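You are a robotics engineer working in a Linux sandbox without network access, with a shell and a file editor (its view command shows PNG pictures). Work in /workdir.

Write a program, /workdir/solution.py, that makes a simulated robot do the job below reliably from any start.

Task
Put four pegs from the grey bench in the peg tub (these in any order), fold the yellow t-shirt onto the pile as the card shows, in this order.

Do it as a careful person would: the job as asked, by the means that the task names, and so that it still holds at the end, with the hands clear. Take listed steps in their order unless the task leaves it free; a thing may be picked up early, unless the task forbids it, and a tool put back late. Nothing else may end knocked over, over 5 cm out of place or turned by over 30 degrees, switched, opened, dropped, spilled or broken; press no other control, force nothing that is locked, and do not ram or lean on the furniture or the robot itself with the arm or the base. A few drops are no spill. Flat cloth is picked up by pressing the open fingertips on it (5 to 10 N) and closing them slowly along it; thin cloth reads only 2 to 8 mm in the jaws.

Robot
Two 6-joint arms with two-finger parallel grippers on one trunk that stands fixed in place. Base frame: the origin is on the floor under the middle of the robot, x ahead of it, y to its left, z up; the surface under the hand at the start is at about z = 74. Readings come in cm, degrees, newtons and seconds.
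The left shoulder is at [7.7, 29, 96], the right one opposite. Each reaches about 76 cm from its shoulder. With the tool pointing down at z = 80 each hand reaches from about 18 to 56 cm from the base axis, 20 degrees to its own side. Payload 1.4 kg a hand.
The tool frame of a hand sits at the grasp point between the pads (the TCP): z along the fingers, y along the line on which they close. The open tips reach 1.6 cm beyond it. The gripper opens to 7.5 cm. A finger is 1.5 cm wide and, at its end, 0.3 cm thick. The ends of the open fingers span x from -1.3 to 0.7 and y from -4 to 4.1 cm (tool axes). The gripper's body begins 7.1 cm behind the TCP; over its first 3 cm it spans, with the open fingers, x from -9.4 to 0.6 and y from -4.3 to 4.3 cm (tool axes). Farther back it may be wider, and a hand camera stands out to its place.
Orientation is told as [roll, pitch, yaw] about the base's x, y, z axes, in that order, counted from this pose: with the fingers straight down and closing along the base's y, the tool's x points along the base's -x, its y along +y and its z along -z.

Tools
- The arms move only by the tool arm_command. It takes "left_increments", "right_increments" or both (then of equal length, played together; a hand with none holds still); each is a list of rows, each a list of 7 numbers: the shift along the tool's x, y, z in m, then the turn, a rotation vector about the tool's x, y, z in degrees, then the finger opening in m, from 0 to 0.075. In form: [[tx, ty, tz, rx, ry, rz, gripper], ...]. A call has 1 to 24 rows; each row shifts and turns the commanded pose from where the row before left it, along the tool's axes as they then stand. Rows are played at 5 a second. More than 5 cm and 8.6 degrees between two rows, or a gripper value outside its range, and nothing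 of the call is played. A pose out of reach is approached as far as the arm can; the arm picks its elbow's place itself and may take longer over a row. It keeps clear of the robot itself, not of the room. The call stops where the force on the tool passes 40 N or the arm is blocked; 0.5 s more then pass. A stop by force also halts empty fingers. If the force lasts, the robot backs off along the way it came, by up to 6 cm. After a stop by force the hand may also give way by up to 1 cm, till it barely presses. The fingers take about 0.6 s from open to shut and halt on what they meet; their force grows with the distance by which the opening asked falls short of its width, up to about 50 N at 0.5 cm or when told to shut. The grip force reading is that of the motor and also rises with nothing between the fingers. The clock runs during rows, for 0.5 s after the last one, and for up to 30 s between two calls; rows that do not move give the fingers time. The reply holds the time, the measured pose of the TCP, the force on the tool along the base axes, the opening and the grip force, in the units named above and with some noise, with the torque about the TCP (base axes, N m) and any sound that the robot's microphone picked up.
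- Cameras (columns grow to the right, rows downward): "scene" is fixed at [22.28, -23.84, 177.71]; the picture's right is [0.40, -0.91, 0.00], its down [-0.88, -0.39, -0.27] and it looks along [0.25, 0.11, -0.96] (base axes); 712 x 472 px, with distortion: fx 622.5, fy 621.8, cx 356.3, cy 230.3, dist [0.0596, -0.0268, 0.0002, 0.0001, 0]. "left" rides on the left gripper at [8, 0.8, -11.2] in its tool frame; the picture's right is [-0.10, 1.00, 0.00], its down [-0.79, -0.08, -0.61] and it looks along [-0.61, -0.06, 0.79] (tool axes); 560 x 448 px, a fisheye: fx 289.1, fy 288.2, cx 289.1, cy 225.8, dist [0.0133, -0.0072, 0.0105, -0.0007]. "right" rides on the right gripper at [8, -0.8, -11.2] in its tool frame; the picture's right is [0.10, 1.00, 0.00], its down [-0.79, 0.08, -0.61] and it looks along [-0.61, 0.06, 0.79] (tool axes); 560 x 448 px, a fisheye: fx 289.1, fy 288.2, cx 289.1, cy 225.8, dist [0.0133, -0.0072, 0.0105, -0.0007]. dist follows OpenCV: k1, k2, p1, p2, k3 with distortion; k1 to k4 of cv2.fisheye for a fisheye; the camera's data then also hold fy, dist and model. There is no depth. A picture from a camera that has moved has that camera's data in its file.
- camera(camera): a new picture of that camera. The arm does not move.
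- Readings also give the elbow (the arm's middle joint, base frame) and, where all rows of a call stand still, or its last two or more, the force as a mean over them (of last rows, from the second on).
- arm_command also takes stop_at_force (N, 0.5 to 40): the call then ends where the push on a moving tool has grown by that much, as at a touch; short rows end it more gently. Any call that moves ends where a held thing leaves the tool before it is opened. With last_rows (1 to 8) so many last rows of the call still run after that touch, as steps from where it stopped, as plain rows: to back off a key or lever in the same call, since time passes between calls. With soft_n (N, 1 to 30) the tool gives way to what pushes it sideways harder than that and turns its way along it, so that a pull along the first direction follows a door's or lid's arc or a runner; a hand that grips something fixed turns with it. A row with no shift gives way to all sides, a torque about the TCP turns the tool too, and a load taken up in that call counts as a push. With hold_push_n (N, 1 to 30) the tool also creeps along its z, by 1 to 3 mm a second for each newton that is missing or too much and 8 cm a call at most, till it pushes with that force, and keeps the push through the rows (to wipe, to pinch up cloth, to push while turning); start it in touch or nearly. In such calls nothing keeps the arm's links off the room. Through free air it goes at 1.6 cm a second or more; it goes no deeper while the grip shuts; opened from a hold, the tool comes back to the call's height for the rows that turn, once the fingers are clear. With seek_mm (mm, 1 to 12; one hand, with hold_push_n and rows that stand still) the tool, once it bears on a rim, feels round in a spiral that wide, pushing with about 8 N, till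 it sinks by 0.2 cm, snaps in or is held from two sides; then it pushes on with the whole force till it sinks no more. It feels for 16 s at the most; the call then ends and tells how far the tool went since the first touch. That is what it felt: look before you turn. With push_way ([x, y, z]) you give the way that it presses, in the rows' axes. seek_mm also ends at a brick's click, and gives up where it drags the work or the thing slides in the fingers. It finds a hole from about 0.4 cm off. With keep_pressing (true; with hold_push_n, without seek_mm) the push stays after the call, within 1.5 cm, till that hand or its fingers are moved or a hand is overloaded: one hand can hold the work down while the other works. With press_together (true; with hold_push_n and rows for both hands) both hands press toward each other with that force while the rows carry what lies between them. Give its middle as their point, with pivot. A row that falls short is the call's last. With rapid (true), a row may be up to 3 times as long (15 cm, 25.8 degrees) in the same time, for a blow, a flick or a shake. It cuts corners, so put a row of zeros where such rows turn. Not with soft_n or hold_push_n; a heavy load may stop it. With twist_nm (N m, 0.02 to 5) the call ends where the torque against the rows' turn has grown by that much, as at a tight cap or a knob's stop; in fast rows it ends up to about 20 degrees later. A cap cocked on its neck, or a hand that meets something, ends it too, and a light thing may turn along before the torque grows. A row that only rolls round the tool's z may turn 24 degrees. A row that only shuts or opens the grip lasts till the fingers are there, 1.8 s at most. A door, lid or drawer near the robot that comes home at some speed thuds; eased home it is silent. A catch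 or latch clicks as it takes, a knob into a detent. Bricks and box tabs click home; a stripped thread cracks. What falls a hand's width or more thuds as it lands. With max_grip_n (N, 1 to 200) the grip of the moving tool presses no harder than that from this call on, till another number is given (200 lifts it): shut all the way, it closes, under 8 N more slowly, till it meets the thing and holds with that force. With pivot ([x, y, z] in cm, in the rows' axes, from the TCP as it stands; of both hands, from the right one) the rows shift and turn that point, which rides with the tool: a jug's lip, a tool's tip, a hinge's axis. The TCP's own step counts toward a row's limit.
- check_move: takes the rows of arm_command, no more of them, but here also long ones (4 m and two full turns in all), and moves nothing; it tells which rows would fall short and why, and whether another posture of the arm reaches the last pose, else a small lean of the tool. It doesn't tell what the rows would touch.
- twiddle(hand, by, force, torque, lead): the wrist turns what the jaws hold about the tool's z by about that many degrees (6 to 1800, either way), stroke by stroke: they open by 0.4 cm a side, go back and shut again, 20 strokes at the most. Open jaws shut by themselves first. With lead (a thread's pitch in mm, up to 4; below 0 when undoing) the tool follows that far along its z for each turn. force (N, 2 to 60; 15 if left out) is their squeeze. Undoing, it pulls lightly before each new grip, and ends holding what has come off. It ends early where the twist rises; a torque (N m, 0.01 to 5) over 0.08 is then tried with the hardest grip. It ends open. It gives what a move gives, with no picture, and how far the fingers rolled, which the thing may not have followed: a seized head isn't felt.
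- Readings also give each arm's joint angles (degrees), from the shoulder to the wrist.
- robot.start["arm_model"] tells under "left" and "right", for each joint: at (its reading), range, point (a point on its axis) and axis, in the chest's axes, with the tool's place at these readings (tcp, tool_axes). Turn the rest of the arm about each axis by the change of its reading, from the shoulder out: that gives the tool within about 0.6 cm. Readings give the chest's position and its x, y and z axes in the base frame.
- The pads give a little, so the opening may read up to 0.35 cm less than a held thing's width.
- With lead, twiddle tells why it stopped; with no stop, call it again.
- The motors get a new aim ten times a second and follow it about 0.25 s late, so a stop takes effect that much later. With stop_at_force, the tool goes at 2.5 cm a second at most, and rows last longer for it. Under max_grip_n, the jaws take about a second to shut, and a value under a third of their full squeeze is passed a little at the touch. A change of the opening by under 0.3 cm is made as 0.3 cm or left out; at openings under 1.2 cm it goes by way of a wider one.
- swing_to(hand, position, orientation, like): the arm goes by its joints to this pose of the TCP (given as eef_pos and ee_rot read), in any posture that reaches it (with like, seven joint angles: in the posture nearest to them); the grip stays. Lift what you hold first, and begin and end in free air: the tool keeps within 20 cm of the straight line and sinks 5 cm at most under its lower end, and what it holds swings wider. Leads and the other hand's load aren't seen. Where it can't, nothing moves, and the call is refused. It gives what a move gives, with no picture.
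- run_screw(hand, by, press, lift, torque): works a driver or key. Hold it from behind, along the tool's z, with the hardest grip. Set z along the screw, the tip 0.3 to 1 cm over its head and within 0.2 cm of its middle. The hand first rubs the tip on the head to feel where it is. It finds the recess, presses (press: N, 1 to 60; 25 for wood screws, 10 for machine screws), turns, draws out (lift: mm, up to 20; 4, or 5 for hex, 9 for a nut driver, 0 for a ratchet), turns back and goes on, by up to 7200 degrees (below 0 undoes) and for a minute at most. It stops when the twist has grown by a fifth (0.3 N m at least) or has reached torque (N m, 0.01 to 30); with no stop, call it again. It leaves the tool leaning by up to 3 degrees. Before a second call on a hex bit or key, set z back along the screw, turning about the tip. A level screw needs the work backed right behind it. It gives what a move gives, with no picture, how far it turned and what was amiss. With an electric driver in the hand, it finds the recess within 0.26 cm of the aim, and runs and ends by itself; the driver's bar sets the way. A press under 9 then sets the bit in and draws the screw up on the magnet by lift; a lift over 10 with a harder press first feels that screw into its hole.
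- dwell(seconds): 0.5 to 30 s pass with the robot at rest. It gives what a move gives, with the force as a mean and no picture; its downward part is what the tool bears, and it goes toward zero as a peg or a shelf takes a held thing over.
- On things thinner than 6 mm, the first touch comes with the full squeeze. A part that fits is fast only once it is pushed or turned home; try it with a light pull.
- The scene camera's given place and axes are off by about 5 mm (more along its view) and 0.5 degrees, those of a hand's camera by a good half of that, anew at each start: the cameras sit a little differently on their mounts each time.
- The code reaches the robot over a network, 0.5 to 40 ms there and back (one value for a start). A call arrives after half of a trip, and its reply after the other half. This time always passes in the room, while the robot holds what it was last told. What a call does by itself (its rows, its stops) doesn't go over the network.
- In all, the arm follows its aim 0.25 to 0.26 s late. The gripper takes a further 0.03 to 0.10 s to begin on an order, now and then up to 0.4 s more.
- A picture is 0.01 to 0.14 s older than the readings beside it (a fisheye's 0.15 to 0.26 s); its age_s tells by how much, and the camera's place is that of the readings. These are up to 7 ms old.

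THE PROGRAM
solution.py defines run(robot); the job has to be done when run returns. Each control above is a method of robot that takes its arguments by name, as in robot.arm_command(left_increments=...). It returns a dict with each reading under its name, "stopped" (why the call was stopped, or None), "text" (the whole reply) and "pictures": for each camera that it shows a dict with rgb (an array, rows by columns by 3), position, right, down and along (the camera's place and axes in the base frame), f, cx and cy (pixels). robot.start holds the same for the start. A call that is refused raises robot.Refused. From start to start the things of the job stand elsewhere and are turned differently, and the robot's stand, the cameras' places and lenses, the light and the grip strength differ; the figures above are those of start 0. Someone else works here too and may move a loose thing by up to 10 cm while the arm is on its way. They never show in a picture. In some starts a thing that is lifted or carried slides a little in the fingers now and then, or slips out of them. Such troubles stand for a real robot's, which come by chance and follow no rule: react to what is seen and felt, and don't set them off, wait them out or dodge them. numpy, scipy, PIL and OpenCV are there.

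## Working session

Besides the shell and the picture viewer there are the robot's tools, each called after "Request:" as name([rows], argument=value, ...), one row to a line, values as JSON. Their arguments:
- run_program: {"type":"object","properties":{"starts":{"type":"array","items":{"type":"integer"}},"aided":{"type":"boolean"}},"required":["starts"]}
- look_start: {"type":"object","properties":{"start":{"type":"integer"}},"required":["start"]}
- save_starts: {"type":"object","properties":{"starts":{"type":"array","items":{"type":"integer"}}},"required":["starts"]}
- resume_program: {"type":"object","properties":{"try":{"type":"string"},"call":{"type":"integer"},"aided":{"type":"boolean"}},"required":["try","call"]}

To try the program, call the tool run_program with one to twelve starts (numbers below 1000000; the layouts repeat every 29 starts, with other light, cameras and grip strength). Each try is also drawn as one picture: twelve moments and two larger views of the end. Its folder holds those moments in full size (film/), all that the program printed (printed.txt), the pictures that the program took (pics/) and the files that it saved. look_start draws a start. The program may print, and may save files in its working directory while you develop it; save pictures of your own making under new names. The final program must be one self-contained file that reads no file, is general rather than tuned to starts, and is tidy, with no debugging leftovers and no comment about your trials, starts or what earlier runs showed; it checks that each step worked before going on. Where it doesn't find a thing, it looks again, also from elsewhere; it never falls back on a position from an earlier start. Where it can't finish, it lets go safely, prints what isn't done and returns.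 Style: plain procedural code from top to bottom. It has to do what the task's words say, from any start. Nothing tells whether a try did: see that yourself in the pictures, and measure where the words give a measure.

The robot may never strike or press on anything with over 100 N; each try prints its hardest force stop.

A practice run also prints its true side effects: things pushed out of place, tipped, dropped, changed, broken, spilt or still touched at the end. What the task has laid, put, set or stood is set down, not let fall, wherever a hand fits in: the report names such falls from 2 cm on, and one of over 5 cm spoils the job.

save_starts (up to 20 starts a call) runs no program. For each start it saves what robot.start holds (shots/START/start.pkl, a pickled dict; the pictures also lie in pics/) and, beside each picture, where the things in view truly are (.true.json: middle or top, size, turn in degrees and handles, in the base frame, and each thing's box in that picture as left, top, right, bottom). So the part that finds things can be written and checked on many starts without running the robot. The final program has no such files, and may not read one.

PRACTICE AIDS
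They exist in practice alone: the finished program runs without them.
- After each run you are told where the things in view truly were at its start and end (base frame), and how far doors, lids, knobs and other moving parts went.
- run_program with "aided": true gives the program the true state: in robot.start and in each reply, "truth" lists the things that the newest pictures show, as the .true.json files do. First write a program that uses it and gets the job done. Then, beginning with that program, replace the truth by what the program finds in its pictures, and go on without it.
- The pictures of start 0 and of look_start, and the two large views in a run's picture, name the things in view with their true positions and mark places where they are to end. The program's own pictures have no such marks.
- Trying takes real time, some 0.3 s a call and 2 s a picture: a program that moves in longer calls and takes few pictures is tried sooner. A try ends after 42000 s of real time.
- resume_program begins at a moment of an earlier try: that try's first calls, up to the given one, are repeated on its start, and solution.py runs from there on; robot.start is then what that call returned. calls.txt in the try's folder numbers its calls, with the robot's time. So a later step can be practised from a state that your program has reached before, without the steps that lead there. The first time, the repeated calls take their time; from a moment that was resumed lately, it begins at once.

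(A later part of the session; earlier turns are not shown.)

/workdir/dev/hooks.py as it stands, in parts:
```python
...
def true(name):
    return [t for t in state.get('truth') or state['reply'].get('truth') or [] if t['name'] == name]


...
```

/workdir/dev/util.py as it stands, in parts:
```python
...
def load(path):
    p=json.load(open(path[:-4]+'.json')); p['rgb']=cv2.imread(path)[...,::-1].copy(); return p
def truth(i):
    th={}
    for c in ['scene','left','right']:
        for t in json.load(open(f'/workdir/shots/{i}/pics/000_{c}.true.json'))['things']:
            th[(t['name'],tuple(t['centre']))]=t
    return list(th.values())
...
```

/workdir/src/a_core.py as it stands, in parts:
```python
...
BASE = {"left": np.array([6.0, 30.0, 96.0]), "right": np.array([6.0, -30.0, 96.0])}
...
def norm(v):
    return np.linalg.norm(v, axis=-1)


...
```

```bash
cd /workdir && for f in dev/mk.sh dev/hooks.py dev/hooks2.py dev/y1.py dev/y2.py dev/x2.py dev/s0.py dev/s1.py dev/dry.py dev/big.py dev/ed.py dev/off.py dev/fake.py; do echo "=== $f"; cat $f; done
```

```text
=== dev/mk.sh
#!/bin/bash
# mk.sh [extra dev files...] : src/*.py + hooks + extras -> solution.py
cd /workdir; cat src/*.py dev/hooks.py $(for e in "$@"; do echo dev/$e.py; done) > solution.py; python3 -c "import ast;ast.parse(open('solution.py').read())"; date
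=== dev/hooks.py


import time, pickle, zlib, traceback
T0 = time.time()
CALLS = [0]
LIMIT = 4500


def log(*a):
    with open('log.txt', 'a') as f:
        print(f"{CALLS[0]}:{state['reply'].get('time', 0):.0f}/{time.time()-T0:.0f}", *[str(np.round(x, 1).tolist()).replace(', ', ',') if isinstance(x, (np.ndarray, np.floating, float)) else x for x in a], file=f)


def true(name):
    return [t for t in state.get('truth') or state['reply'].get('truth') or [] if t['name'] == name]


def keep(colours):
    state['kept'] = n = state.get('kept', 0) + 1
    t = (true('yellow t-shirt') or [{}])[0]
    log('seen', n, 'area', int(state['shirt'].sum() * CELL ** 2), t.get('lies_open'), t.get('top_z'))
    with open(f'top{n:02d}.pkl', 'wb') as f:
        f.write(zlib.compress(pickle.dumps((np.clip(np.exp(colours) * 130, 0, 255).astype(np.uint8), state['shirt'], t, CALLS[0]))))


def checkpoint(name):
    log('checkpoint', name)
    with open(f'ck_{name}.pkl', 'wb') as f:
        f.write(zlib.compress(pickle.dumps({k: (v.astype(np.float16) if k == 'card' else v) for k, v in state.items() if k not in ('robot', 'reply', 'views', 'heights', 'free', 'free_of_tub', 'obstacles')})))


class Counted:
    def __init__(s, robot): s.r = robot; s.start = robot.start; s.Refused = robot.Refused
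    def __getattr__(s, name):
        def call(**k):
            CALLS[0] += 1
            if time.time() - T0 > LIMIT: raise TimeoutError
            return getattr(s.r, name)(**k)
        return call
=== dev/hooks2.py


def restore(robot, path):
    robot = Counted(robot)
    robot.start = dict(robot.start, pictures=pickle.load(open('/workdir/shots/0/start.pkl', 'rb'))['pictures'])
    wake(robot)
    saved = pickle.loads(zlib.decompress(open(path, 'rb').read()))
    state.update({k: v for k, v in saved.items() if k not in ('aim', 'opening', 'kept', 'truth')}); state['card'] = state['card'].astype(float); state['heap'] = 0
    map_things()
    row = lambda h: [[0, 0, -0.01, 0, 0, 0, round(state['opening'][h] / 100, 4) * (width(h) > 1.2)]] * 2
    state['reply'] = state['robot'].arm_command(left_increments=row('left'), right_increments=row('right'), stop_at_force=0.5)
    log('resync', state['reply']['stopped'])
    state['aim'] = {hand: read_pose(hand) for hand in HANDS}
    state['opening'] = {h: min(width(h), 7.5) * (width(h) > 1.2) for h in HANDS}
    log('lag', lag('left'), lag('right'))


def keep_views():
    state['robot'].camera(camera='scene')
    state['robot'].camera(camera='right')


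def side_view(hand, target, far=22, height=81):
    """a low picture of a place, for my own eyes"""
    park(OTHER[hand])
    facing = bearing(hand, target)
    for tilt in (100, 90, 80, 70, 60):
        for z in (height, height + 3, height + 6):
            axes = tool(facing + 180, tilt, facing)
            for ax in (tool(facing + 90, tilt, facing), tool(facing - 90, tilt, facing), tool(facing, tilt - 20)):
                joints = solve(hand, at(target - far * unit(facing), z), ax)
                if leeway(hand, joints) > 0.5:
                    travel({hand: joints}, opening=0, rest=2); snapshot(hand); log('side view', tilt, z, joints); return
    log('no side view')
=== dev/y1.py


def run(robot):
    restore(robot, '/workdir/runs/016_start12/ck_pegs.pkl')
    try:
        state["shirt"] = norm(GRID - (45, 8)) < 5
        see_shirt()
        hem, collar = middle_line(vec(66, 8), 180); log('line', hem, collar)
        park('left')
        drag({'right': placed(vec(17, 12)[None], hem, collar)[0]}, collar, {'right': vec(2, 4, 6)[:, None] * unit(collar + 90)})
        see_shirt()
        hem, collar = middle_line(hem, collar); log('line', hem, collar)
        for side in (1, -1):
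            for _ in range(2):
                if reach_of(hem, collar, side, np.arange(28, 37.0)).max() < 22:
                    free_sleeve(hem, collar, side)
                    see_shirt(); log('edges', edges(hem, collar, np.arange(2, 40, 6.)))
                    hem, collar = middle_line(hem, collar); log('line', hem, collar)
        for side, (station, line) in itertools.product((1, -1), ((31, 9), (2, 8))):
            fold_edge(hem, collar, side, station, line)
            see_shirt(); log('edges', edges(hem, collar, np.arange(2, 40, 6.)))
        checkpoint('sides')
        fold_hem(hem, collar)
        see_shirt(BENCH + 1); log('edges', edges(hem, collar, np.arange(22, 44, 3.)), ends(hem, collar, np.arange(-8, 9, 4.)))
        checkpoint('hem')
        put_on_pile(hem + ends(hem, collar, np.arange(-4, 5.))[0].mean() * unit(collar), collar)
        state["shirt"] = norm(GRID - state["pile"][:2]) < 5
        see_shirt(state["pile_top"] + 1)
    except Exception:
        log(traceback.format_exc())
    pickle.dump(state.get("views"), open("views.pkl", "wb"))
=== dev/y2.py


def tell(tag):
    view = next(views_of("right", state["pile"][:2], ((100, 0, 0), (104, 0, 0))))
    found = find_pile(view)
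    if found is not None: state["pile"] = found
    map_things()
    log(tag, state["pile"], *[(np.round(t['centre'], 1).tolist(), t['yaw']) for n in ('folded green t-shirt', 'folded blue t-shirt') for t in true(n)])


def run(robot):
    restore(robot, '/workdir/runs/016_start12/ck_pegs.pkl')
    try:
        tell('start')
        for deep, shift, spin in ((0.35, (-2, 8), 0), (0.7, (-2, 8), 0), (0.5, (-2, 6), 15)):
            spot = state["pile"][:2]
            axes = tool(bearing("right", spot), np.arange(0, 40, 3.))
            ways = solve("right", at(spot - 1.6 * axes[:, :2, 2], state["pile_top"] + tip_drop(axes, 7.4) - deep), axes)
            down = ways[~np.isnan(ways[:, 0])][1]
            travel({"right": raised("right", down, 4)}, opening=7.4)
            press({"right": down}, deep)
            tcp, axes = pose_of("right", aim_joints("right"))
            k = np.linspace(0, 1, 5)[1:, None]
            move({"right": tilted("right", tcp + at(shift, 0) * k, turned(UP * spin * k) @ axes)}, step=1.5, rest=2)
            log('dragged', lag("right"), state['reply']['right_wrist_force'])
            rise(["right"], 6)
            state["pile"] = state["pile"] + np.r_[shift, 0, 0, 0]
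            tell('after')
        for far in (10, 12):
            middle, angle = state["pile"][:2], state["pile"][2]
            spot = middle + 11 * unit(angle + 90)
            path = spot + np.linspace(0, far + 2, 6)[:, None] * unit(angle - 90)
            axes = tool(angle - 90, 20)
            ways = tilted("right", at(path - 1.6 * axes[:2, 2], BENCH + 0.5 + tip_drop(axes, 7.4)), np.broadcast_to(axes, (6, 3, 3)))
            log('push', ways[0], ways[-1])
            travel({"right": raised("right", ways[0], 6)}, opening=7.4)
            move({"right": ways[:1]}, {"right": ways[1:]}, step=1.5, rest=1)
            log('pushed', lag("right"), state['reply']['right_wrist_force'])
            move({"right": ways[-2:-1]})
            rise(["right"], 6)
            state["pile"] = state["pile"] + np.r_[far * unit(angle - 90), 0, 0, 0]
            tell('after')
    except Exception:
        log(traceback.format_exc())
=== dev/x2.py


def run(robot):
    wake(Counted(robot))
    try:
        views = get_to_know()
        state["home"] = state["tub"]
        log("tub", state["tub"], "pile", state["pile"], state["pile_top"])
        stow_pegs(views)
        state["spread"] = plan_spread()
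        area = np.zeros(GRID_X.shape, np.uint8)
        rows, columns = cell(placed(np.array([[-2, 17], [LENGTH, 28], [LENGTH, -28], [-2, -17]]), *state["spread"]))
        clear_tub_from(cv2.fillPoly(area, [np.stack([columns, rows], 1)], 1) > 0)
        checkpoint("pegs")
        if STAGE > 0:
            spread_shirt()
            checkpoint("flat")
        else:
            put_tub_back()
    except Exception:
        log(traceback.format_exc())
    log("creep", *[c for c in state["creep"] if c > 0.025], len(state["creep"]))
    pickle.dump(state.get("views"), open("views.pkl", "wb"))
=== dev/s0.py
STAGE = 0
=== dev/s1.py
STAGE = 1
=== dev/dry.py
"""dry run of a resume experiment on the kinematic stand-in, flat shirt at the usual place"""
import sys; sys.argv=[sys.argv[0],'12']
from fake import *
os.makedirs('/workdir/tmp/dry',exist_ok=True); os.chdir('/workdir/tmp/dry'); open('log.txt','w')
f=Fake(12); f.n=9; f.pegs=[]; f.tub=np.array([64.4,28.8]); f.shirt=S.placed(TEE,np.array([66,9.]),179); S.run(f); print(round(f.t))
=== dev/big.py
"""big.py run start [first n] : kept top views, enlarged round the shirt"""
from off import *
run,st=sys.argv[1:3]; F=int(sys.argv[3]) if len(sys.argv)>3 else 0; N=int(sys.argv[4]) if len(sys.argv)>4 else 6
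H=int(os.environ.get('H',110)); Z=float(os.environ.get('Z',2)); ims=[]
for f in sorted(glob.glob(f'runs/{run}_start{st}/top*.pkl'))[F:F+N]:
    im,m,t,call=pickle.loads(zlib.decompress(open(f,'rb').read())); r,c=np.argwhere(m).mean(0).astype(int)
    im=np.pad(im,((H,H),(H,H),(0,0)))[r:r+2*H,c:c+2*H]; im=cv2.resize(im,None,fx=Z,fy=Z,interpolation=cv2.INTER_CUBIC)
    if t.get('own_corners'):
        for ch,p in zip('HHSSN',t['own_corners']+[t['neck']]):
            q=((px(p)-(c-H,r-H))*Z).astype(int); cv2.circle(im,tuple(q.tolist()),2,(255,0,0),-1); cv2.putText(im,ch,tuple((q+3).tolist()),0,.4,(255,0,0),1)
    cv2.putText(im,f"{f[-6:-4]}:{call} z{t.get('top_z')}",(2,18),0,.6,(255,255,255),2); ims.append(im)
save(ims,min(len(ims),int(os.environ.get('C',3))))
=== dev/ed.py
def sub(f,*pairs):
    f='/workdir/'+f; s=open(f).read()
    for a,b in pairs:
        assert s.count(a)==1,(f,a,s.count(a)); s=s.replace(a,b)
    open(f,'w').write(s)
def cut(f,a,b,new):
    f='/workdir/'+f; s=open(f).read(); i=s.index(a); j=s.index(b,i+1) if b else len(s); open(f,'w').write(s[:i]+new+s[j:])
=== dev/off.py
"""offline access to src/*"""
import sys,glob,pickle,time,types; sys.path.insert(0,'/workdir/dev')
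import util
for f in sorted(glob.glob('/workdir/src/*.py')): exec(compile(open(f).read(),f,'exec'))
QUIET=[0]
def log(*a):
    if not QUIET[0]: print(*[np.round(x, 1).tolist() if isinstance(x, (np.ndarray, np.floating, float)) else x for x in a])
def boot(st): wake(types.SimpleNamespace(start=pickle.load(open(f'/workdir/shots/{st%29}/start.pkl','rb'))))
def views10(st):
    import an10
    boot(st); V,pegs=an10.load(st); out=[]
    for h,tag,cam,rj,aj,oj in V:
        if tag=='quick': continue
        place,frame=state['mount'][h]; axes=frame_of(cam)@frame.T
        out.append(dict(cam,hand=h,tag=tag,motors=solve(h,cam['position']-axes@place,axes,limited=False),hidden=SHUT_FINGERS,other=oj))
    return out,pegs
def show(colours): return np.clip(np.exp(colours)*130,0,255).astype(np.uint8)
def px(xy):
    r,c=cell(np.asarray(xy,float)[...,:2]); return np.stack([c,r],-1).astype(np.int32)
def save(ims,n,name='s',scale=1):
    im=util.grid(ims,n)
    if scale!=1: im=cv2.resize(im,None,fx=scale,fy=scale,interpolation=cv2.INTER_AREA)
    cv2.imwrite(f'/workdir/tmp/{name}.png',im[...,::-1])
import zlib,os,re
def load_run(run,st):
    """views of a run with pictures, state offsets set from log"""
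    d=f'/workdir/runs/{run}_start{st}'; boot(st)
    V=pickle.load(open(d+'/views.pkl','rb')); F=sorted((f for f in glob.glob(d+'/pics/*.png') if not os.path.basename(f).startswith('000')),key=lambda f:int(os.path.basename(f).split('_')[0]))
    assert len(V)==len(F),(len(V),len(F))
    import json
    for h in HANDS:
        p=json.load(open(d+f'/pics/000_{h}.json')); p={k:np.array(v) if isinstance(v,list) else v for k,v in p.items()}
    F=[f for v,f in zip(V,F) if v]; V=[v for v in V if v]
    for v,f in zip(V,F): v['rgb']=cv2.imread(f)[...,::-1].copy(); v['call']=int(os.path.basename(f).split('_')[0])-1
    m=re.search(r'(\d+):.*calibrated \d+ \S+ (\[.*?\]) (\[.*?\])',open(d+'/log.txt').read())
    if m:
        x=np.array(eval(m[2])).reshape(2,9)
        for h,e in zip(HANDS,x): state['offsets'][h],state['skew'][h]=e[:6],e[6:]
        state['pile_top']=eval(m[3])[2]; state['cal_call']=int(m[1])
    for h in HANDS:
        S=[v for v in V[:14] if v['hand']==h]
        if S: learn_tint(S)
    return V
=== dev/fake.py
"""Dry run of solution.py against a kinematic stand-in with a painted bench, to catch coding errors."""
import sys,os,pickle,importlib.util,numpy as np,cv2
sys.path.insert(0,'/workdir/dev')
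import util
from scipy.spatial.transform import Rotation as Rot
spec=importlib.util.spec_from_file_location('sol','/workdir/solution.py'); S=importlib.util.module_from_spec(spec); spec.loader.exec_module(S)
D=np.diag([-1.,1,-1]); G=S.GRID
HALF=[(0,15.5),(27,15.5),(26,19),(34,24),(41,15.5),(44,5),(42,0)]; TEE=np.array(HALF+[(a,-b) for a,b in HALF[-2::-1]],float)
def poly(im,P,col):
    r,c=S.cell(P); cv2.fillPoly(im,[np.stack([c,r],1)],col)
def rect(a,b): return np.array([[a,b],[a,-b],[-a,-b],[-a,b]])/2
class Fake:
    class Refused(Exception): pass
    def __init__(s,i):
        s.start=pickle.load(open(f'/workdir/shots/{i}/start.pkl','rb')); T=util.truth(i); s.start['truth']=T; s.r=dict(s.start); s.t=0
        s.P={h:[np.array(s.r[h+'_eef_pos']),Rot.from_euler('xyz',s.r[h+'_ee_rot'],degrees=True).as_matrix()@D] for h in S.HANDS}
        s.mount={h:((s.start['pictures'][h]['position']-p)@R,R.T@S.frame_of(s.start['pictures'][h])) for h,(p,R) in s.P.items()}
        s.bench,s.card,s.pile,c=pickle.load(open(f'/workdir/tmp/map{i}.pkl','rb'))
        s.pegs=[[np.array(t['centre'][:2]),t['yaw']] for t in T if t['name']=='peg']; s.tub=np.array([t for t in T if t['name']=='peg tub'][0]['centre'][:2])
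        s.shirt=S.placed(np.array([[10,2],[4,10],[-8,8],[-10,-5],[2,-11.]]),c,0); s.held={}; s.n=0; s.print=None
        p=s.start['pictures']['left']; u,v=np.meshgrid(np.arange(560),np.arange(448)); s.rays={}
        for h in S.HANDS:
            p=s.start['pictures'][h]; a=(u-p['cx'])/p['f']; b=(v-p['cy'])/p['fy']; d=np.hypot(a,b)+1e-9; t=d.copy()
            for _ in range(4): t=d/np.polyval([*p['dist'][::-1],1],t*t)
            s.rays[h]=np.stack([np.sin(t)*a/d,np.sin(t)*b/d,np.cos(t)],-1)
    def reply(s):
        for h,(p,R) in s.P.items():
            q=p.copy(); q[2]=max(q[2],(77.5 if S.norm(p[:2]-s.pile[0])<10 else 74)+S.tip_drop(R,3.5))
            if len(s.held)==2:
                d=p-s.P[S.OTHER[h]][0]; q-=d/S.norm(d)*max(0,S.norm(d)-s.span)*0.4
            s.r[h+'_eef_pos']=list(map(float,q.round(2))); s.r[h+'_ee_rot']=list(map(float,Rot.from_matrix(R@D).as_euler('xyz',degrees=True)))
        s.r['time']=round(s.t,1); s.r['text']=''; s.r['stopped']=None; return dict(s.r)
    def arm_command(s,**k):
        let=[]
        for h in S.HANDS:
            rows=k.get(h+'_increments')
            if rows is None: continue
            assert 1<=len(rows)<=24; m=3 if k.get('rapid') else 1
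            for r in rows:
                assert np.linalg.norm(r[:3])<=0.05*m and np.linalg.norm(r[3:6])<=8.6*m and 0<=r[6]<=0.075,r
                p,R=s.P[h]; s.P[h]=[p+R@np.array(r[:3])*100,R@Rot.from_rotvec(r[3:6],degrees=True).as_matrix()]
            p=s.P[h][0]; n=len(rows)
            if r[6]==0 and h not in s.held and p[2]<78.5 and s.r[h+'_width']>0:
                near=[k for k,g in enumerate(s.pegs) if S.norm(g[0]-p[:2])<3]
                if near: s.pegs.pop(near[0]); s.held[h]=('peg',1.6)
                elif S.norm(s.tub-p[:2])<7: s.held[h]=('tub',.3,s.tub-p[:2])
                else: s.held[h]=('cloth',.3); s.span=25 if s.n>=3 else 44
            if r[6]>0 and h in s.held:
                what=s.held.pop(h)
                if what[0]=='tub': s.tub=p[:2]+what[2]
                if what[0]=='cloth': let.append(p[:2])
            s.r[h+'_width']=s.held[h][1] if h in s.held else r[6]*100
            if len(rows)>5: s.way=s.P[h][0][:2]-s.last if hasattr(s,'last') else np.array([1.,0]); s.last=s.P[h][0][:2]
        if let and s.n<9:
            s.n+=1; m=np.mean(let,0); a=S.heading(-s.way); s.print=None
            if len(let)==2: a=S.heading(let[0]-let[1])+90; a+=180*(S.unit(a)@s.way>0)
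            s.shirt=S.placed({1:np.array([[-2,0],[20,6],[46,0],[20,-6.]]),2:np.array([[-2,23],[30,5],[-2,-23.]]),3:np.array([[-2,23],[4,15.5],[34,15.5],[34,-15.5],[4,-15.5],[-2,-23.]])}.get(s.n,TEE-(1.5,0)),m,a)
            if s.n==3 and int(sys.argv[1])%2: s.print=S.placed(rect(3,10)+(11,0),m,a)
            if s.n>3 and abs(S.unit(a)[0])<.5: s.shirt=S.placed(rect(22,31)+(9.5,0),m,a)
        s.t+=n*0.2+0.5; return s.reply()
    def camera(s,camera):
        h=camera.replace('scene','left'); p,R=s.P[h]; pos=p+R@s.mount[h][0]; F=R@s.mount[h][1]; w=s.rays[h]@F.T; out=None
        for z in (74,75,76.2,77.5):
            im=np.zeros(G.shape[:2]+(3,),np.uint8)
            if z==74:
                im[:]=(130,105,90); im[s.bench]=125; im[s.card>0]=215; poly(im,s.shirt,(190,150,50))
                if s.print is not None: poly(im,s.print,(70,90,150))
            if z==75:
                for c,a in s.pegs: poly(im,S.placed(rect(7.4,1.6),c,a),(190,155,120))
            if z==76.2: im[S.norm(G-s.tub)<5.6]=(160,35,30)
            if z==77.5: poly(im,S.placed(rect(22,18),*s.pile[:2]),(60,115,90)); poly(im,S.placed(rect(6,6)-(4,0),*s.pile[:2]),(200,200,200))
            P=pos+w*((z-pos[2])/np.minimum(w[...,2],-1e-3))[...,None]
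            v=cv2.remap(im,((75-P[...,1])*4).astype(np.float32),((100-P[...,0])*4).astype(np.float32),cv2.INTER_NEAREST)
            out=v if out is None else np.where(v.any(-1)[...,None],v,out)
        return {'pictures':{h:dict(s.start['pictures'][h],rgb=out,position=pos,right=F[:,0],down=F[:,1],along=F[:,2])},'truth':s.start['truth']}
    def dwell(s,seconds): s.t+=seconds; return s.reply()
if __name__=='__main__':
    i=sys.argv[1]; os.makedirs(f'/workdir/tmp/f{i}',exist_ok=True); os.chdir(f'/workdir/tmp/f{i}'); open('log.txt','w')
    f=Fake(int(i)); S.run(f); print(i,round(f.t))
```

```bash
cd /workdir && cat > tmp/p.py <<'E'
from off import *
for i in range(29):
    T=util.truth(i)
    g=[t for t in T if t['name']=='folded green t-shirt']
    tub=[t for t in T if t['name']=='peg tub']
    y=[t for t in T if t['name']=='yellow t-shirt']
    c=np.array(g[0]['centre'][:2]) if g else None
    print(i, g and (np.round(g[0]['centre'],0).tolist(), g[0]['yaw']), 'rL', None if c is None else round(norm(c-BASE['left'][:2])), 'tub', tub and np.round(tub[0]['centre'][:2],0).tolist(), 'shirt', y and np.round(y[0].get('centre',y[0].get('top'))[:2],0).tolist())
print(y)
E
cd dev && python3 ../tmp/p.py 2>&1 || (cp ../tmp/p.py ./_p.py && python3 _p.py); cd ..; cat runs/022_start12/log.txt | tail -30; ls runs/022_start12 runs/022_start12/film; tail -5 runs/022_start12/calls.txt
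```

```text
Traceback (most recent call last):
  File "/workdir/dev/../tmp/p.py", line 1, in <module>
    from off import *
ModuleNotFoundError: No module named 'off'
0 [] rL None tub [60.0, 7.0] shirt [53.0, -34.0]
1 [] rL None tub [53.0, -13.0] shirt [56.0, -35.0]
2 [] rL None tub [55.0, 8.0] shirt [50.0, -30.0]
3 [] rL None tub [60.0, 28.0] shirt [49.0, -7.0]
4 ([8.0, -68.0, 77.0], -139.0) rL 98 tub [61.0, -28.0] shirt [28.0, -56.0]
5 [] rL None tub [67.0, 2.0] shirt [65.0, -28.0]
6 [] rL None tub [69.0, 16.0] shirt [58.0, -15.0]
7 ([34.0, -41.0, 77.0], -90.0) rL 76 tub [45.0, 29.0] shirt [44.0, -10.0]
8 [] rL None tub [47.0, 24.0] shirt [48.0, -22.0]
9 ([45.0, -58.0, 77.0], -93.0) rL 96 tub [35.0, -13.0] shirt [45.0, -34.0]
10 [] rL None tub [38.0, 17.0] shirt [44.0, -28.0]
11 [] rL None tub [55.0, 13.0] shirt [44.0, -6.0]
12 [] rL None tub [68.0, 4.0] shirt [53.0, -33.0]
13 [] rL None tub [53.0, 20.0] shirt [52.0, -25.0]
14 [] rL None tub [63.0, 18.0] shirt [45.0, -20.0]
15 [] rL None tub [61.0, 19.0] shirt [54.0, -19.0]
16 ([3.0, -69.0, 77.0], -135.0) rL 99 tub [62.0, -24.0] shirt [34.0, -45.0]
17 [] rL None tub [49.0, -4.0] shirt [52.0, -31.0]
18 [] rL None tub [59.0, 19.0] shirt [57.0, -10.0]
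19 [] rL None tub [49.0, 1.0] shirt [50.0, -28.0]
20 [] rL None tub [56.0, 3.0] shirt [53.0, -21.0]
21 [] rL None tub [44.0, 3.0] shirt [43.0, -39.0]
22 [] rL None tub [42.0, 1.0] shirt [55.0, -30.0]
23 [] rL None tub [44.0, 16.0] shirt [48.0, -28.0]
24 [] rL None tub [56.0, 18.0] shirt [57.0, -26.0]
25 [] rL None tub [64.0, 15.0] shirt [51.0, -14.0]
26 [] rL None tub [61.0, 7.0] shirt [58.0, -26.0]
27 ([6.0, -70.0, 77.0], -130.0) rL 100 tub [65.0, -31.0] shirt [29.0, -53.0]
28 ([49.0, -29.0, 77.0], -94.0) rL 73 tub [55.0, 43.0] shirt [58.0, 1.0]
[{'name': 'yellow t-shirt', 'centre': [57.5, 1.4, 76.2], 'corners': [[68.5, 2.7, 75.0], [54.0, 13.9, 74.5], [46.3, 1.6, 75.5], [56.2, -8.0, 75.6]], 'top_z': 80.5, 'own_corners': [[52.1, 0.0, 74.3], [58.0, 2.0, 74.2], [59.7, -5.2, 74.1], [55.1, 13.5, 74.1]], 'lies_open': 0.22, 'neck': [62.6, 4.1, 74.2], 'box': [217, 226, 348, 315]}]
194:1169/1202 shifts [0.2,0.0,0.0]
196:1171/1209 press [0.2,-0.2,0.4]
197:1173/1227 shut 0.4
198:1175/1241 landed [0.3,-0.2,0.1] 0.4
212:1190/1290 seen 9 area 740 0.5 77.5
212:1190/1290 edges [[-11.8,-10.0,-9.5,-8.8,-9.2,-9.0,-9.0],[6.8,9.0,10.0,10.2,9.2,9.0,8.0]]
212:1190/1290 take left [61.4,16.6] [0.0,-6.1,0.4]
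212:1190/1290 fold 0 [-14.2,73.4,40.5,45.7,84.9,-13.4] [-20.9,71.3,45.9,37.4,80.6,-18.9]
216:1194/1294 shifts [0.0,0.2,0.0]
218:1197/1312 press [0.2,0.1,0.5]
219:1202/1441 shut 0.4
220:1204/1477 landed [0.1,-0.0,0.5] 0.4
237:1222/1526 seen 10 area 672 0.5 78.0
237:1222/1526 edges [[-6.5,-6.8,-8.5,-8.8,-9.2,-9.0,-9.0],[5.8,8.5,9.5,9.8,9.0,8.8,8.0]]
237:1222/1526 checkpoint sides
237:1222/1526 hem fold [-5.5,4.8] [[62.1,11.9],[62.1,1.6]]
237:1222/1527 fold 6 [-8.1,67.1,62.6,19.9,133.2,49.5] [32.0,77.5,37.9,27.7,103.6,17.3] [-37.2,13.6,164.1,-29.2,108.5,27.4] [49.8,51.0,90.2,48.6,78.6,48.7]
243:1232/1537 shifts [0.2,0.5,0.0] [0.5,0.0,0.0]
245:1235/1558 press [0.1,0.0,0.4] [0.7,0.4,0.5]
246:1236/1592 shut 0.3 0.3
247:1241/1688 landed [0.4,-0.4,0.1] [0.2,0.4,0.3] 0.3 0.3
256:1253/1744 seen 11 area 285 0.2 78.4
256:1253/1744 edges [[-0.0,-8.8,-9.2,-9.2,-9.2,-9.2,-0.0,-0.0],[0.0,9.8,10.5,10.5,10.8,10.2,0.0,0.0]] [[24.2,24.5,23.8,25.0,24.8],[38.5,38.5,38.2,38.5,38.5]]
256:1253/1744 checkpoint hem
261:1263/1752 shifts [-0.5,0.5,0.0]
263:1266/1761 press [0.2,0.2,0.4]
264:1271/1834 shut 0.6
264:1271/1834 packet [43.0,55.0,77.5,46.4,87.2,112.9] -70.0
270:1284/1998 laid [0.7,0.2,-0.0] [-34.7,73.4,29.2,74.4,89.8,37.5]
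278:1292/2030 seen 12 area 302 0.3 83.9
runs/022_start12:
calls.txt
ck_hem.pkl
ck_sides.pkl
film
film.png
log.txt
pics
printed.txt
solution.py
top01.pkl
top02.pkl
top03.pkl
top04.pkl
top05.pkl
top06.pkl
top07.pkl
top08.pkl
top09.pkl
top10.pkl
top11.pkl
top12.pkl
views.pkl

runs/022_start12/film:
00_851s.png
01_897s.png
02_948s.png
03_948s.png
04_999s.png
05_1053s.png
06_1112s.png
07_1171s.png
08_1234s.png
09_1234s.png
10_1280s.png
11_1292s.png
1003 1289.1 s dwell
1004 1289.1 s camera
1005 1290.6 s arm_command
1006 1291.6 s dwell
1007 1291.6 s camera
```

```bash
cd /workdir && mv dev/_p.py tmp/ 2>/dev/null; python3 - <<'E'
import pickle,numpy as np
for i in range(29):
    b,c,p,h=pickle.load(open(f'/workdir/tmp/map{i}.pkl','rb'))
    print(i,np.round(p[0]),np.round(p[1]), 'rL',round(np.hypot(p[0][0]-6,p[0][1]-30)),'rR',round(np.hypot(p[0][0]-6,p[0][1]+30)))
E
grep -n "pile\|tub" runs/016_start12/log.txt | head; cd dev; C=4 Z=1.6 python3 big.py 022 12 8 4
```

```text
0 [ 63. -68.] -15 rL 113 rR 68
1 [ 47. -71.] -15 rL 110 rR 59
2 [ 48. -61.] -15 rL 101 rR 53
3 [ 46. -48.] -15 rL 88 rR 44
4 [  8. -68.] -49.0 rL 98 rR 38
5 [ 47. -58.] -15 rL 97 rR 50
2:214:179/247 pile [57.6,-56.4] 177.7 20.6 17.2
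3:214:179/247 pile [57.7,-56.6] 177.8 20.2 17.1
4:214:179/247 pile [57.8,-56.8] 180.0 20.8 17.2
5:214:179/248 pile [57.0,-56.4] 176.6 20.3 17.1
6:214:179/249 pile [57.8,-56.7] 177.9 20.9 17.2
7:214:179/249 pile [57.9,-56.9] 177.8 20.7 17.2
8:214:179/249 pile [57.3,-56.6] 177.0 19.7 17.2
9:218:200/264 tub [68.6,4.4] pile [57.8,-56.7,-2.2,20.7,17.2] 77.3
13:228:216/283 tub [68.6,4.9] 1.4 [[68.2, 3.5, 76.3]]
17:254:240/307 tub [68.8,4.9] 1.4 [[68.2, 3.5, 76.3]]Traceback (most recent call last):
  File "<stdin>", line 3, in <module>
FileNotFoundError: [Errno 2] No such file or directory: '/workdir/tmp/map6.pkl'
Traceback (most recent call last):
  File "/workdir/dev/big.py", line 12, in <module>
    save(ims,min(len(ims),int(os.environ.get('C',3))))
    ~~~~^^^^^^^^^^^^^^^^^^^^^^^^^^^^^^^^^^^^^^^^^^^^^^
  File "/workdir/dev/off.py", line 21, in save
    im=util.grid(ims,n)
  File "/workdir/dev/util.py", line 30, in grid
    while len(ims)%n: ims.append(np.zeros_like(ims[0]))
          ~~~~~~~~^~
ZeroDivisionError: integer modulo by zero
```

View /workdir/runs/022_start12/film.png

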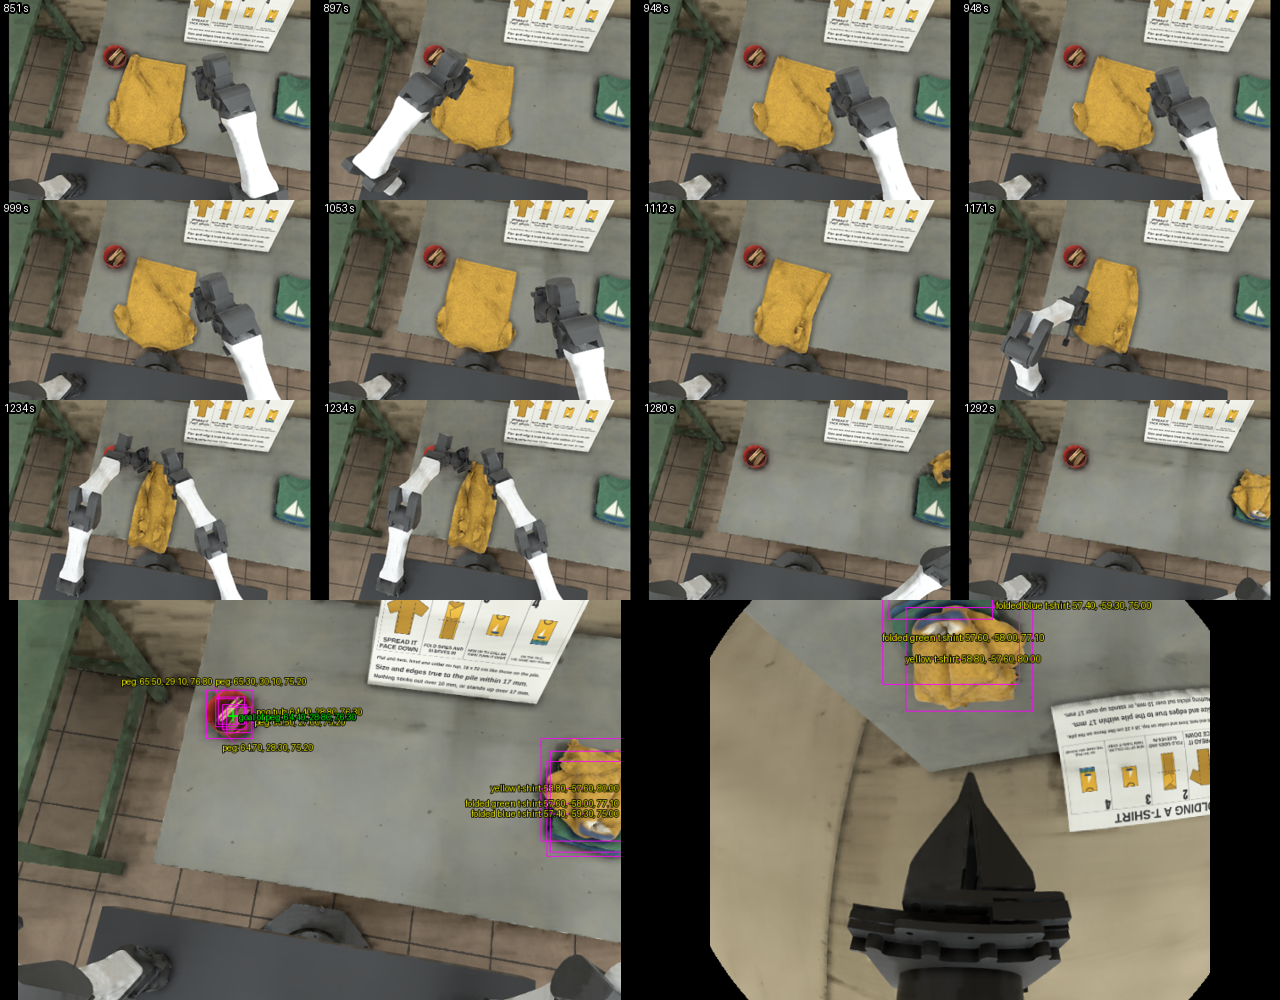

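```bash
cd /workdir && C=4 Z=1.6 python3 dev/big.py 022 12 4 8
```

```text
(no output)
```

View /workdir/tmp/s.png

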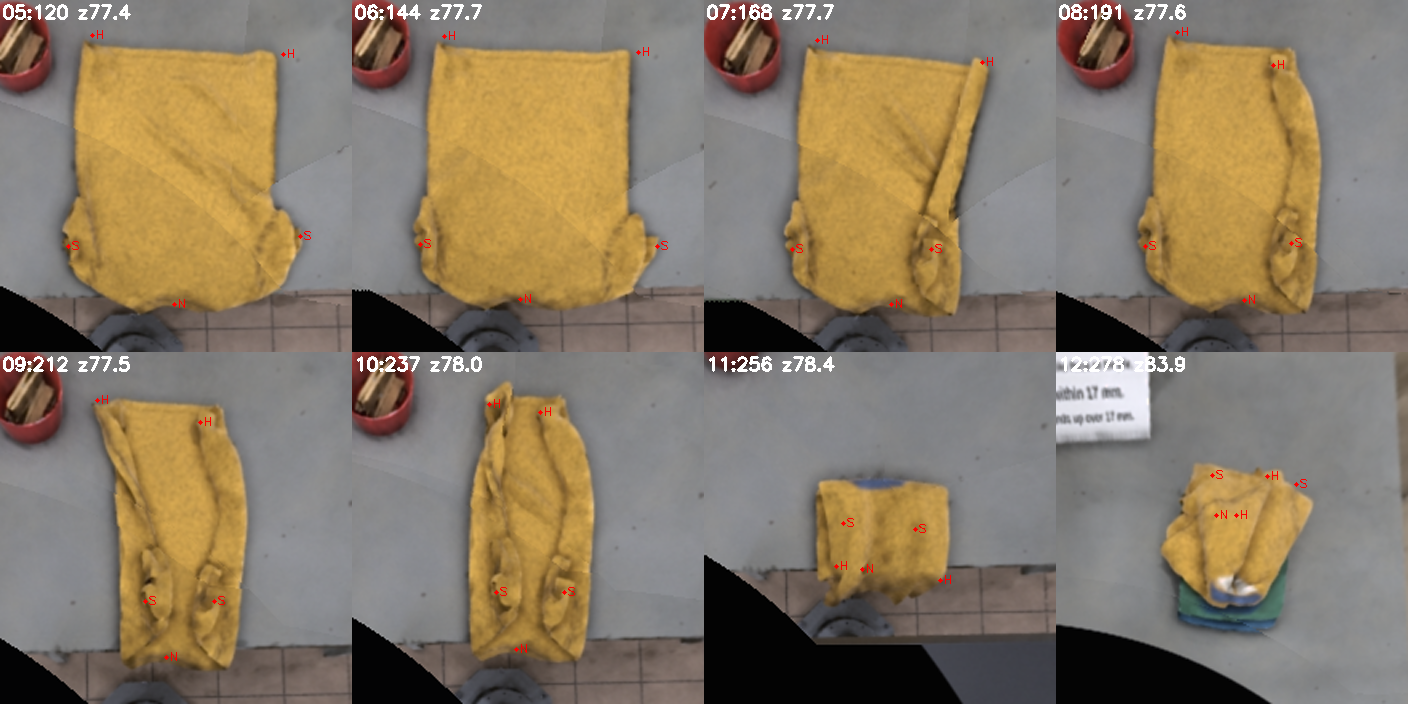

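```bash
cd /workdir && cat runs/023_start12/log.txt | grep -v "^.*pile \[" ; python3 - <<'E'
import json,glob
for t in json.load(open(sorted(glob.glob('/workdir/shots/9/pics/*scene*.true.json'))[0])) if glob.glob('/workdir/shots/9/pics/*scene*.true.json') else []:
    print(t)
E
```

```text
1:854/1 resync stopped in row 1 (left hand): the force on the tool changed by as much as was asked; the commanded pose now lies on the row's line, as far along as the tool got
1:854/1 lag [0.0,0.0,0.0] [0.0,0.0,0.0]
4:858/5 start [57.9,-56.6,-1.8,20.8,17.2] ([57.6, -58.0, 77.1], -95.0) ([57.4, -59.3, 75.0], -98.0)
6:861/8 press [0.1,0.1,0.3]
7:863/11 dragged [0.4,-0.4,0.2] [6.1, -4.1, -0.1]
11:866/15 after [56.4,-49.9,0.0,20.5,17.5] ([56.4, -51.1, 77.1], -90.0) ([56.3, -52.1, 75.0], -93.0)
13:870/18 press [0.0,0.0,0.4]
14:872/21 dragged [1.1,-0.7,0.3] [6.0, -4.1, 3.2]
18:875/26 after [55.7,-42.9,3.2,20.9,17.4] ([55.6, -44.2, 77.1], -89.0) ([55.6, -45.1, 75.0], -92.0)
20:879/29 press [0.2,0.3,0.3]
21:881/32 dragged [1.0,-0.5,0.2] [6.2, -2.6, 3.2]
25:884/36 after [54.9,-38.1,16.4,21.1,17.3] ([54.7, -39.2, 77.1], -77.0) ([55.0, -39.5, 75.0], -80.0)
25:884/36 push [5.6,51.3,80.3,44.5,109.6,78.5] [-8.3,58.4,66.7,46.3,108.1,63.9]
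27:890/43 pushed [-0.2,0.9,0.3] [-0.1, 3.0, 4.2]
32:895/48 after [58.1,-47.4,20.0,21.1,17.3] ([57.8, -48.5, 77.1], -74.0) ([57.7, -47.1, 75.0], -74.0)
32:895/48 push [-6.2,55.4,72.4,43.0,107.9,62.4] [-19.3,78.1,27.8,59.1,105.4,49.0]
34:901/54 pushed [0.1,0.4,0.7] [-2.6, 1.8, 8.1]
39:906/60 after [63.3,-58.5,24.9,21.1,17.3] ([62.9, -59.6, 77.1], -69.0) ([62.3, -57.8, 75.0], -68.0)
time_s
things
```

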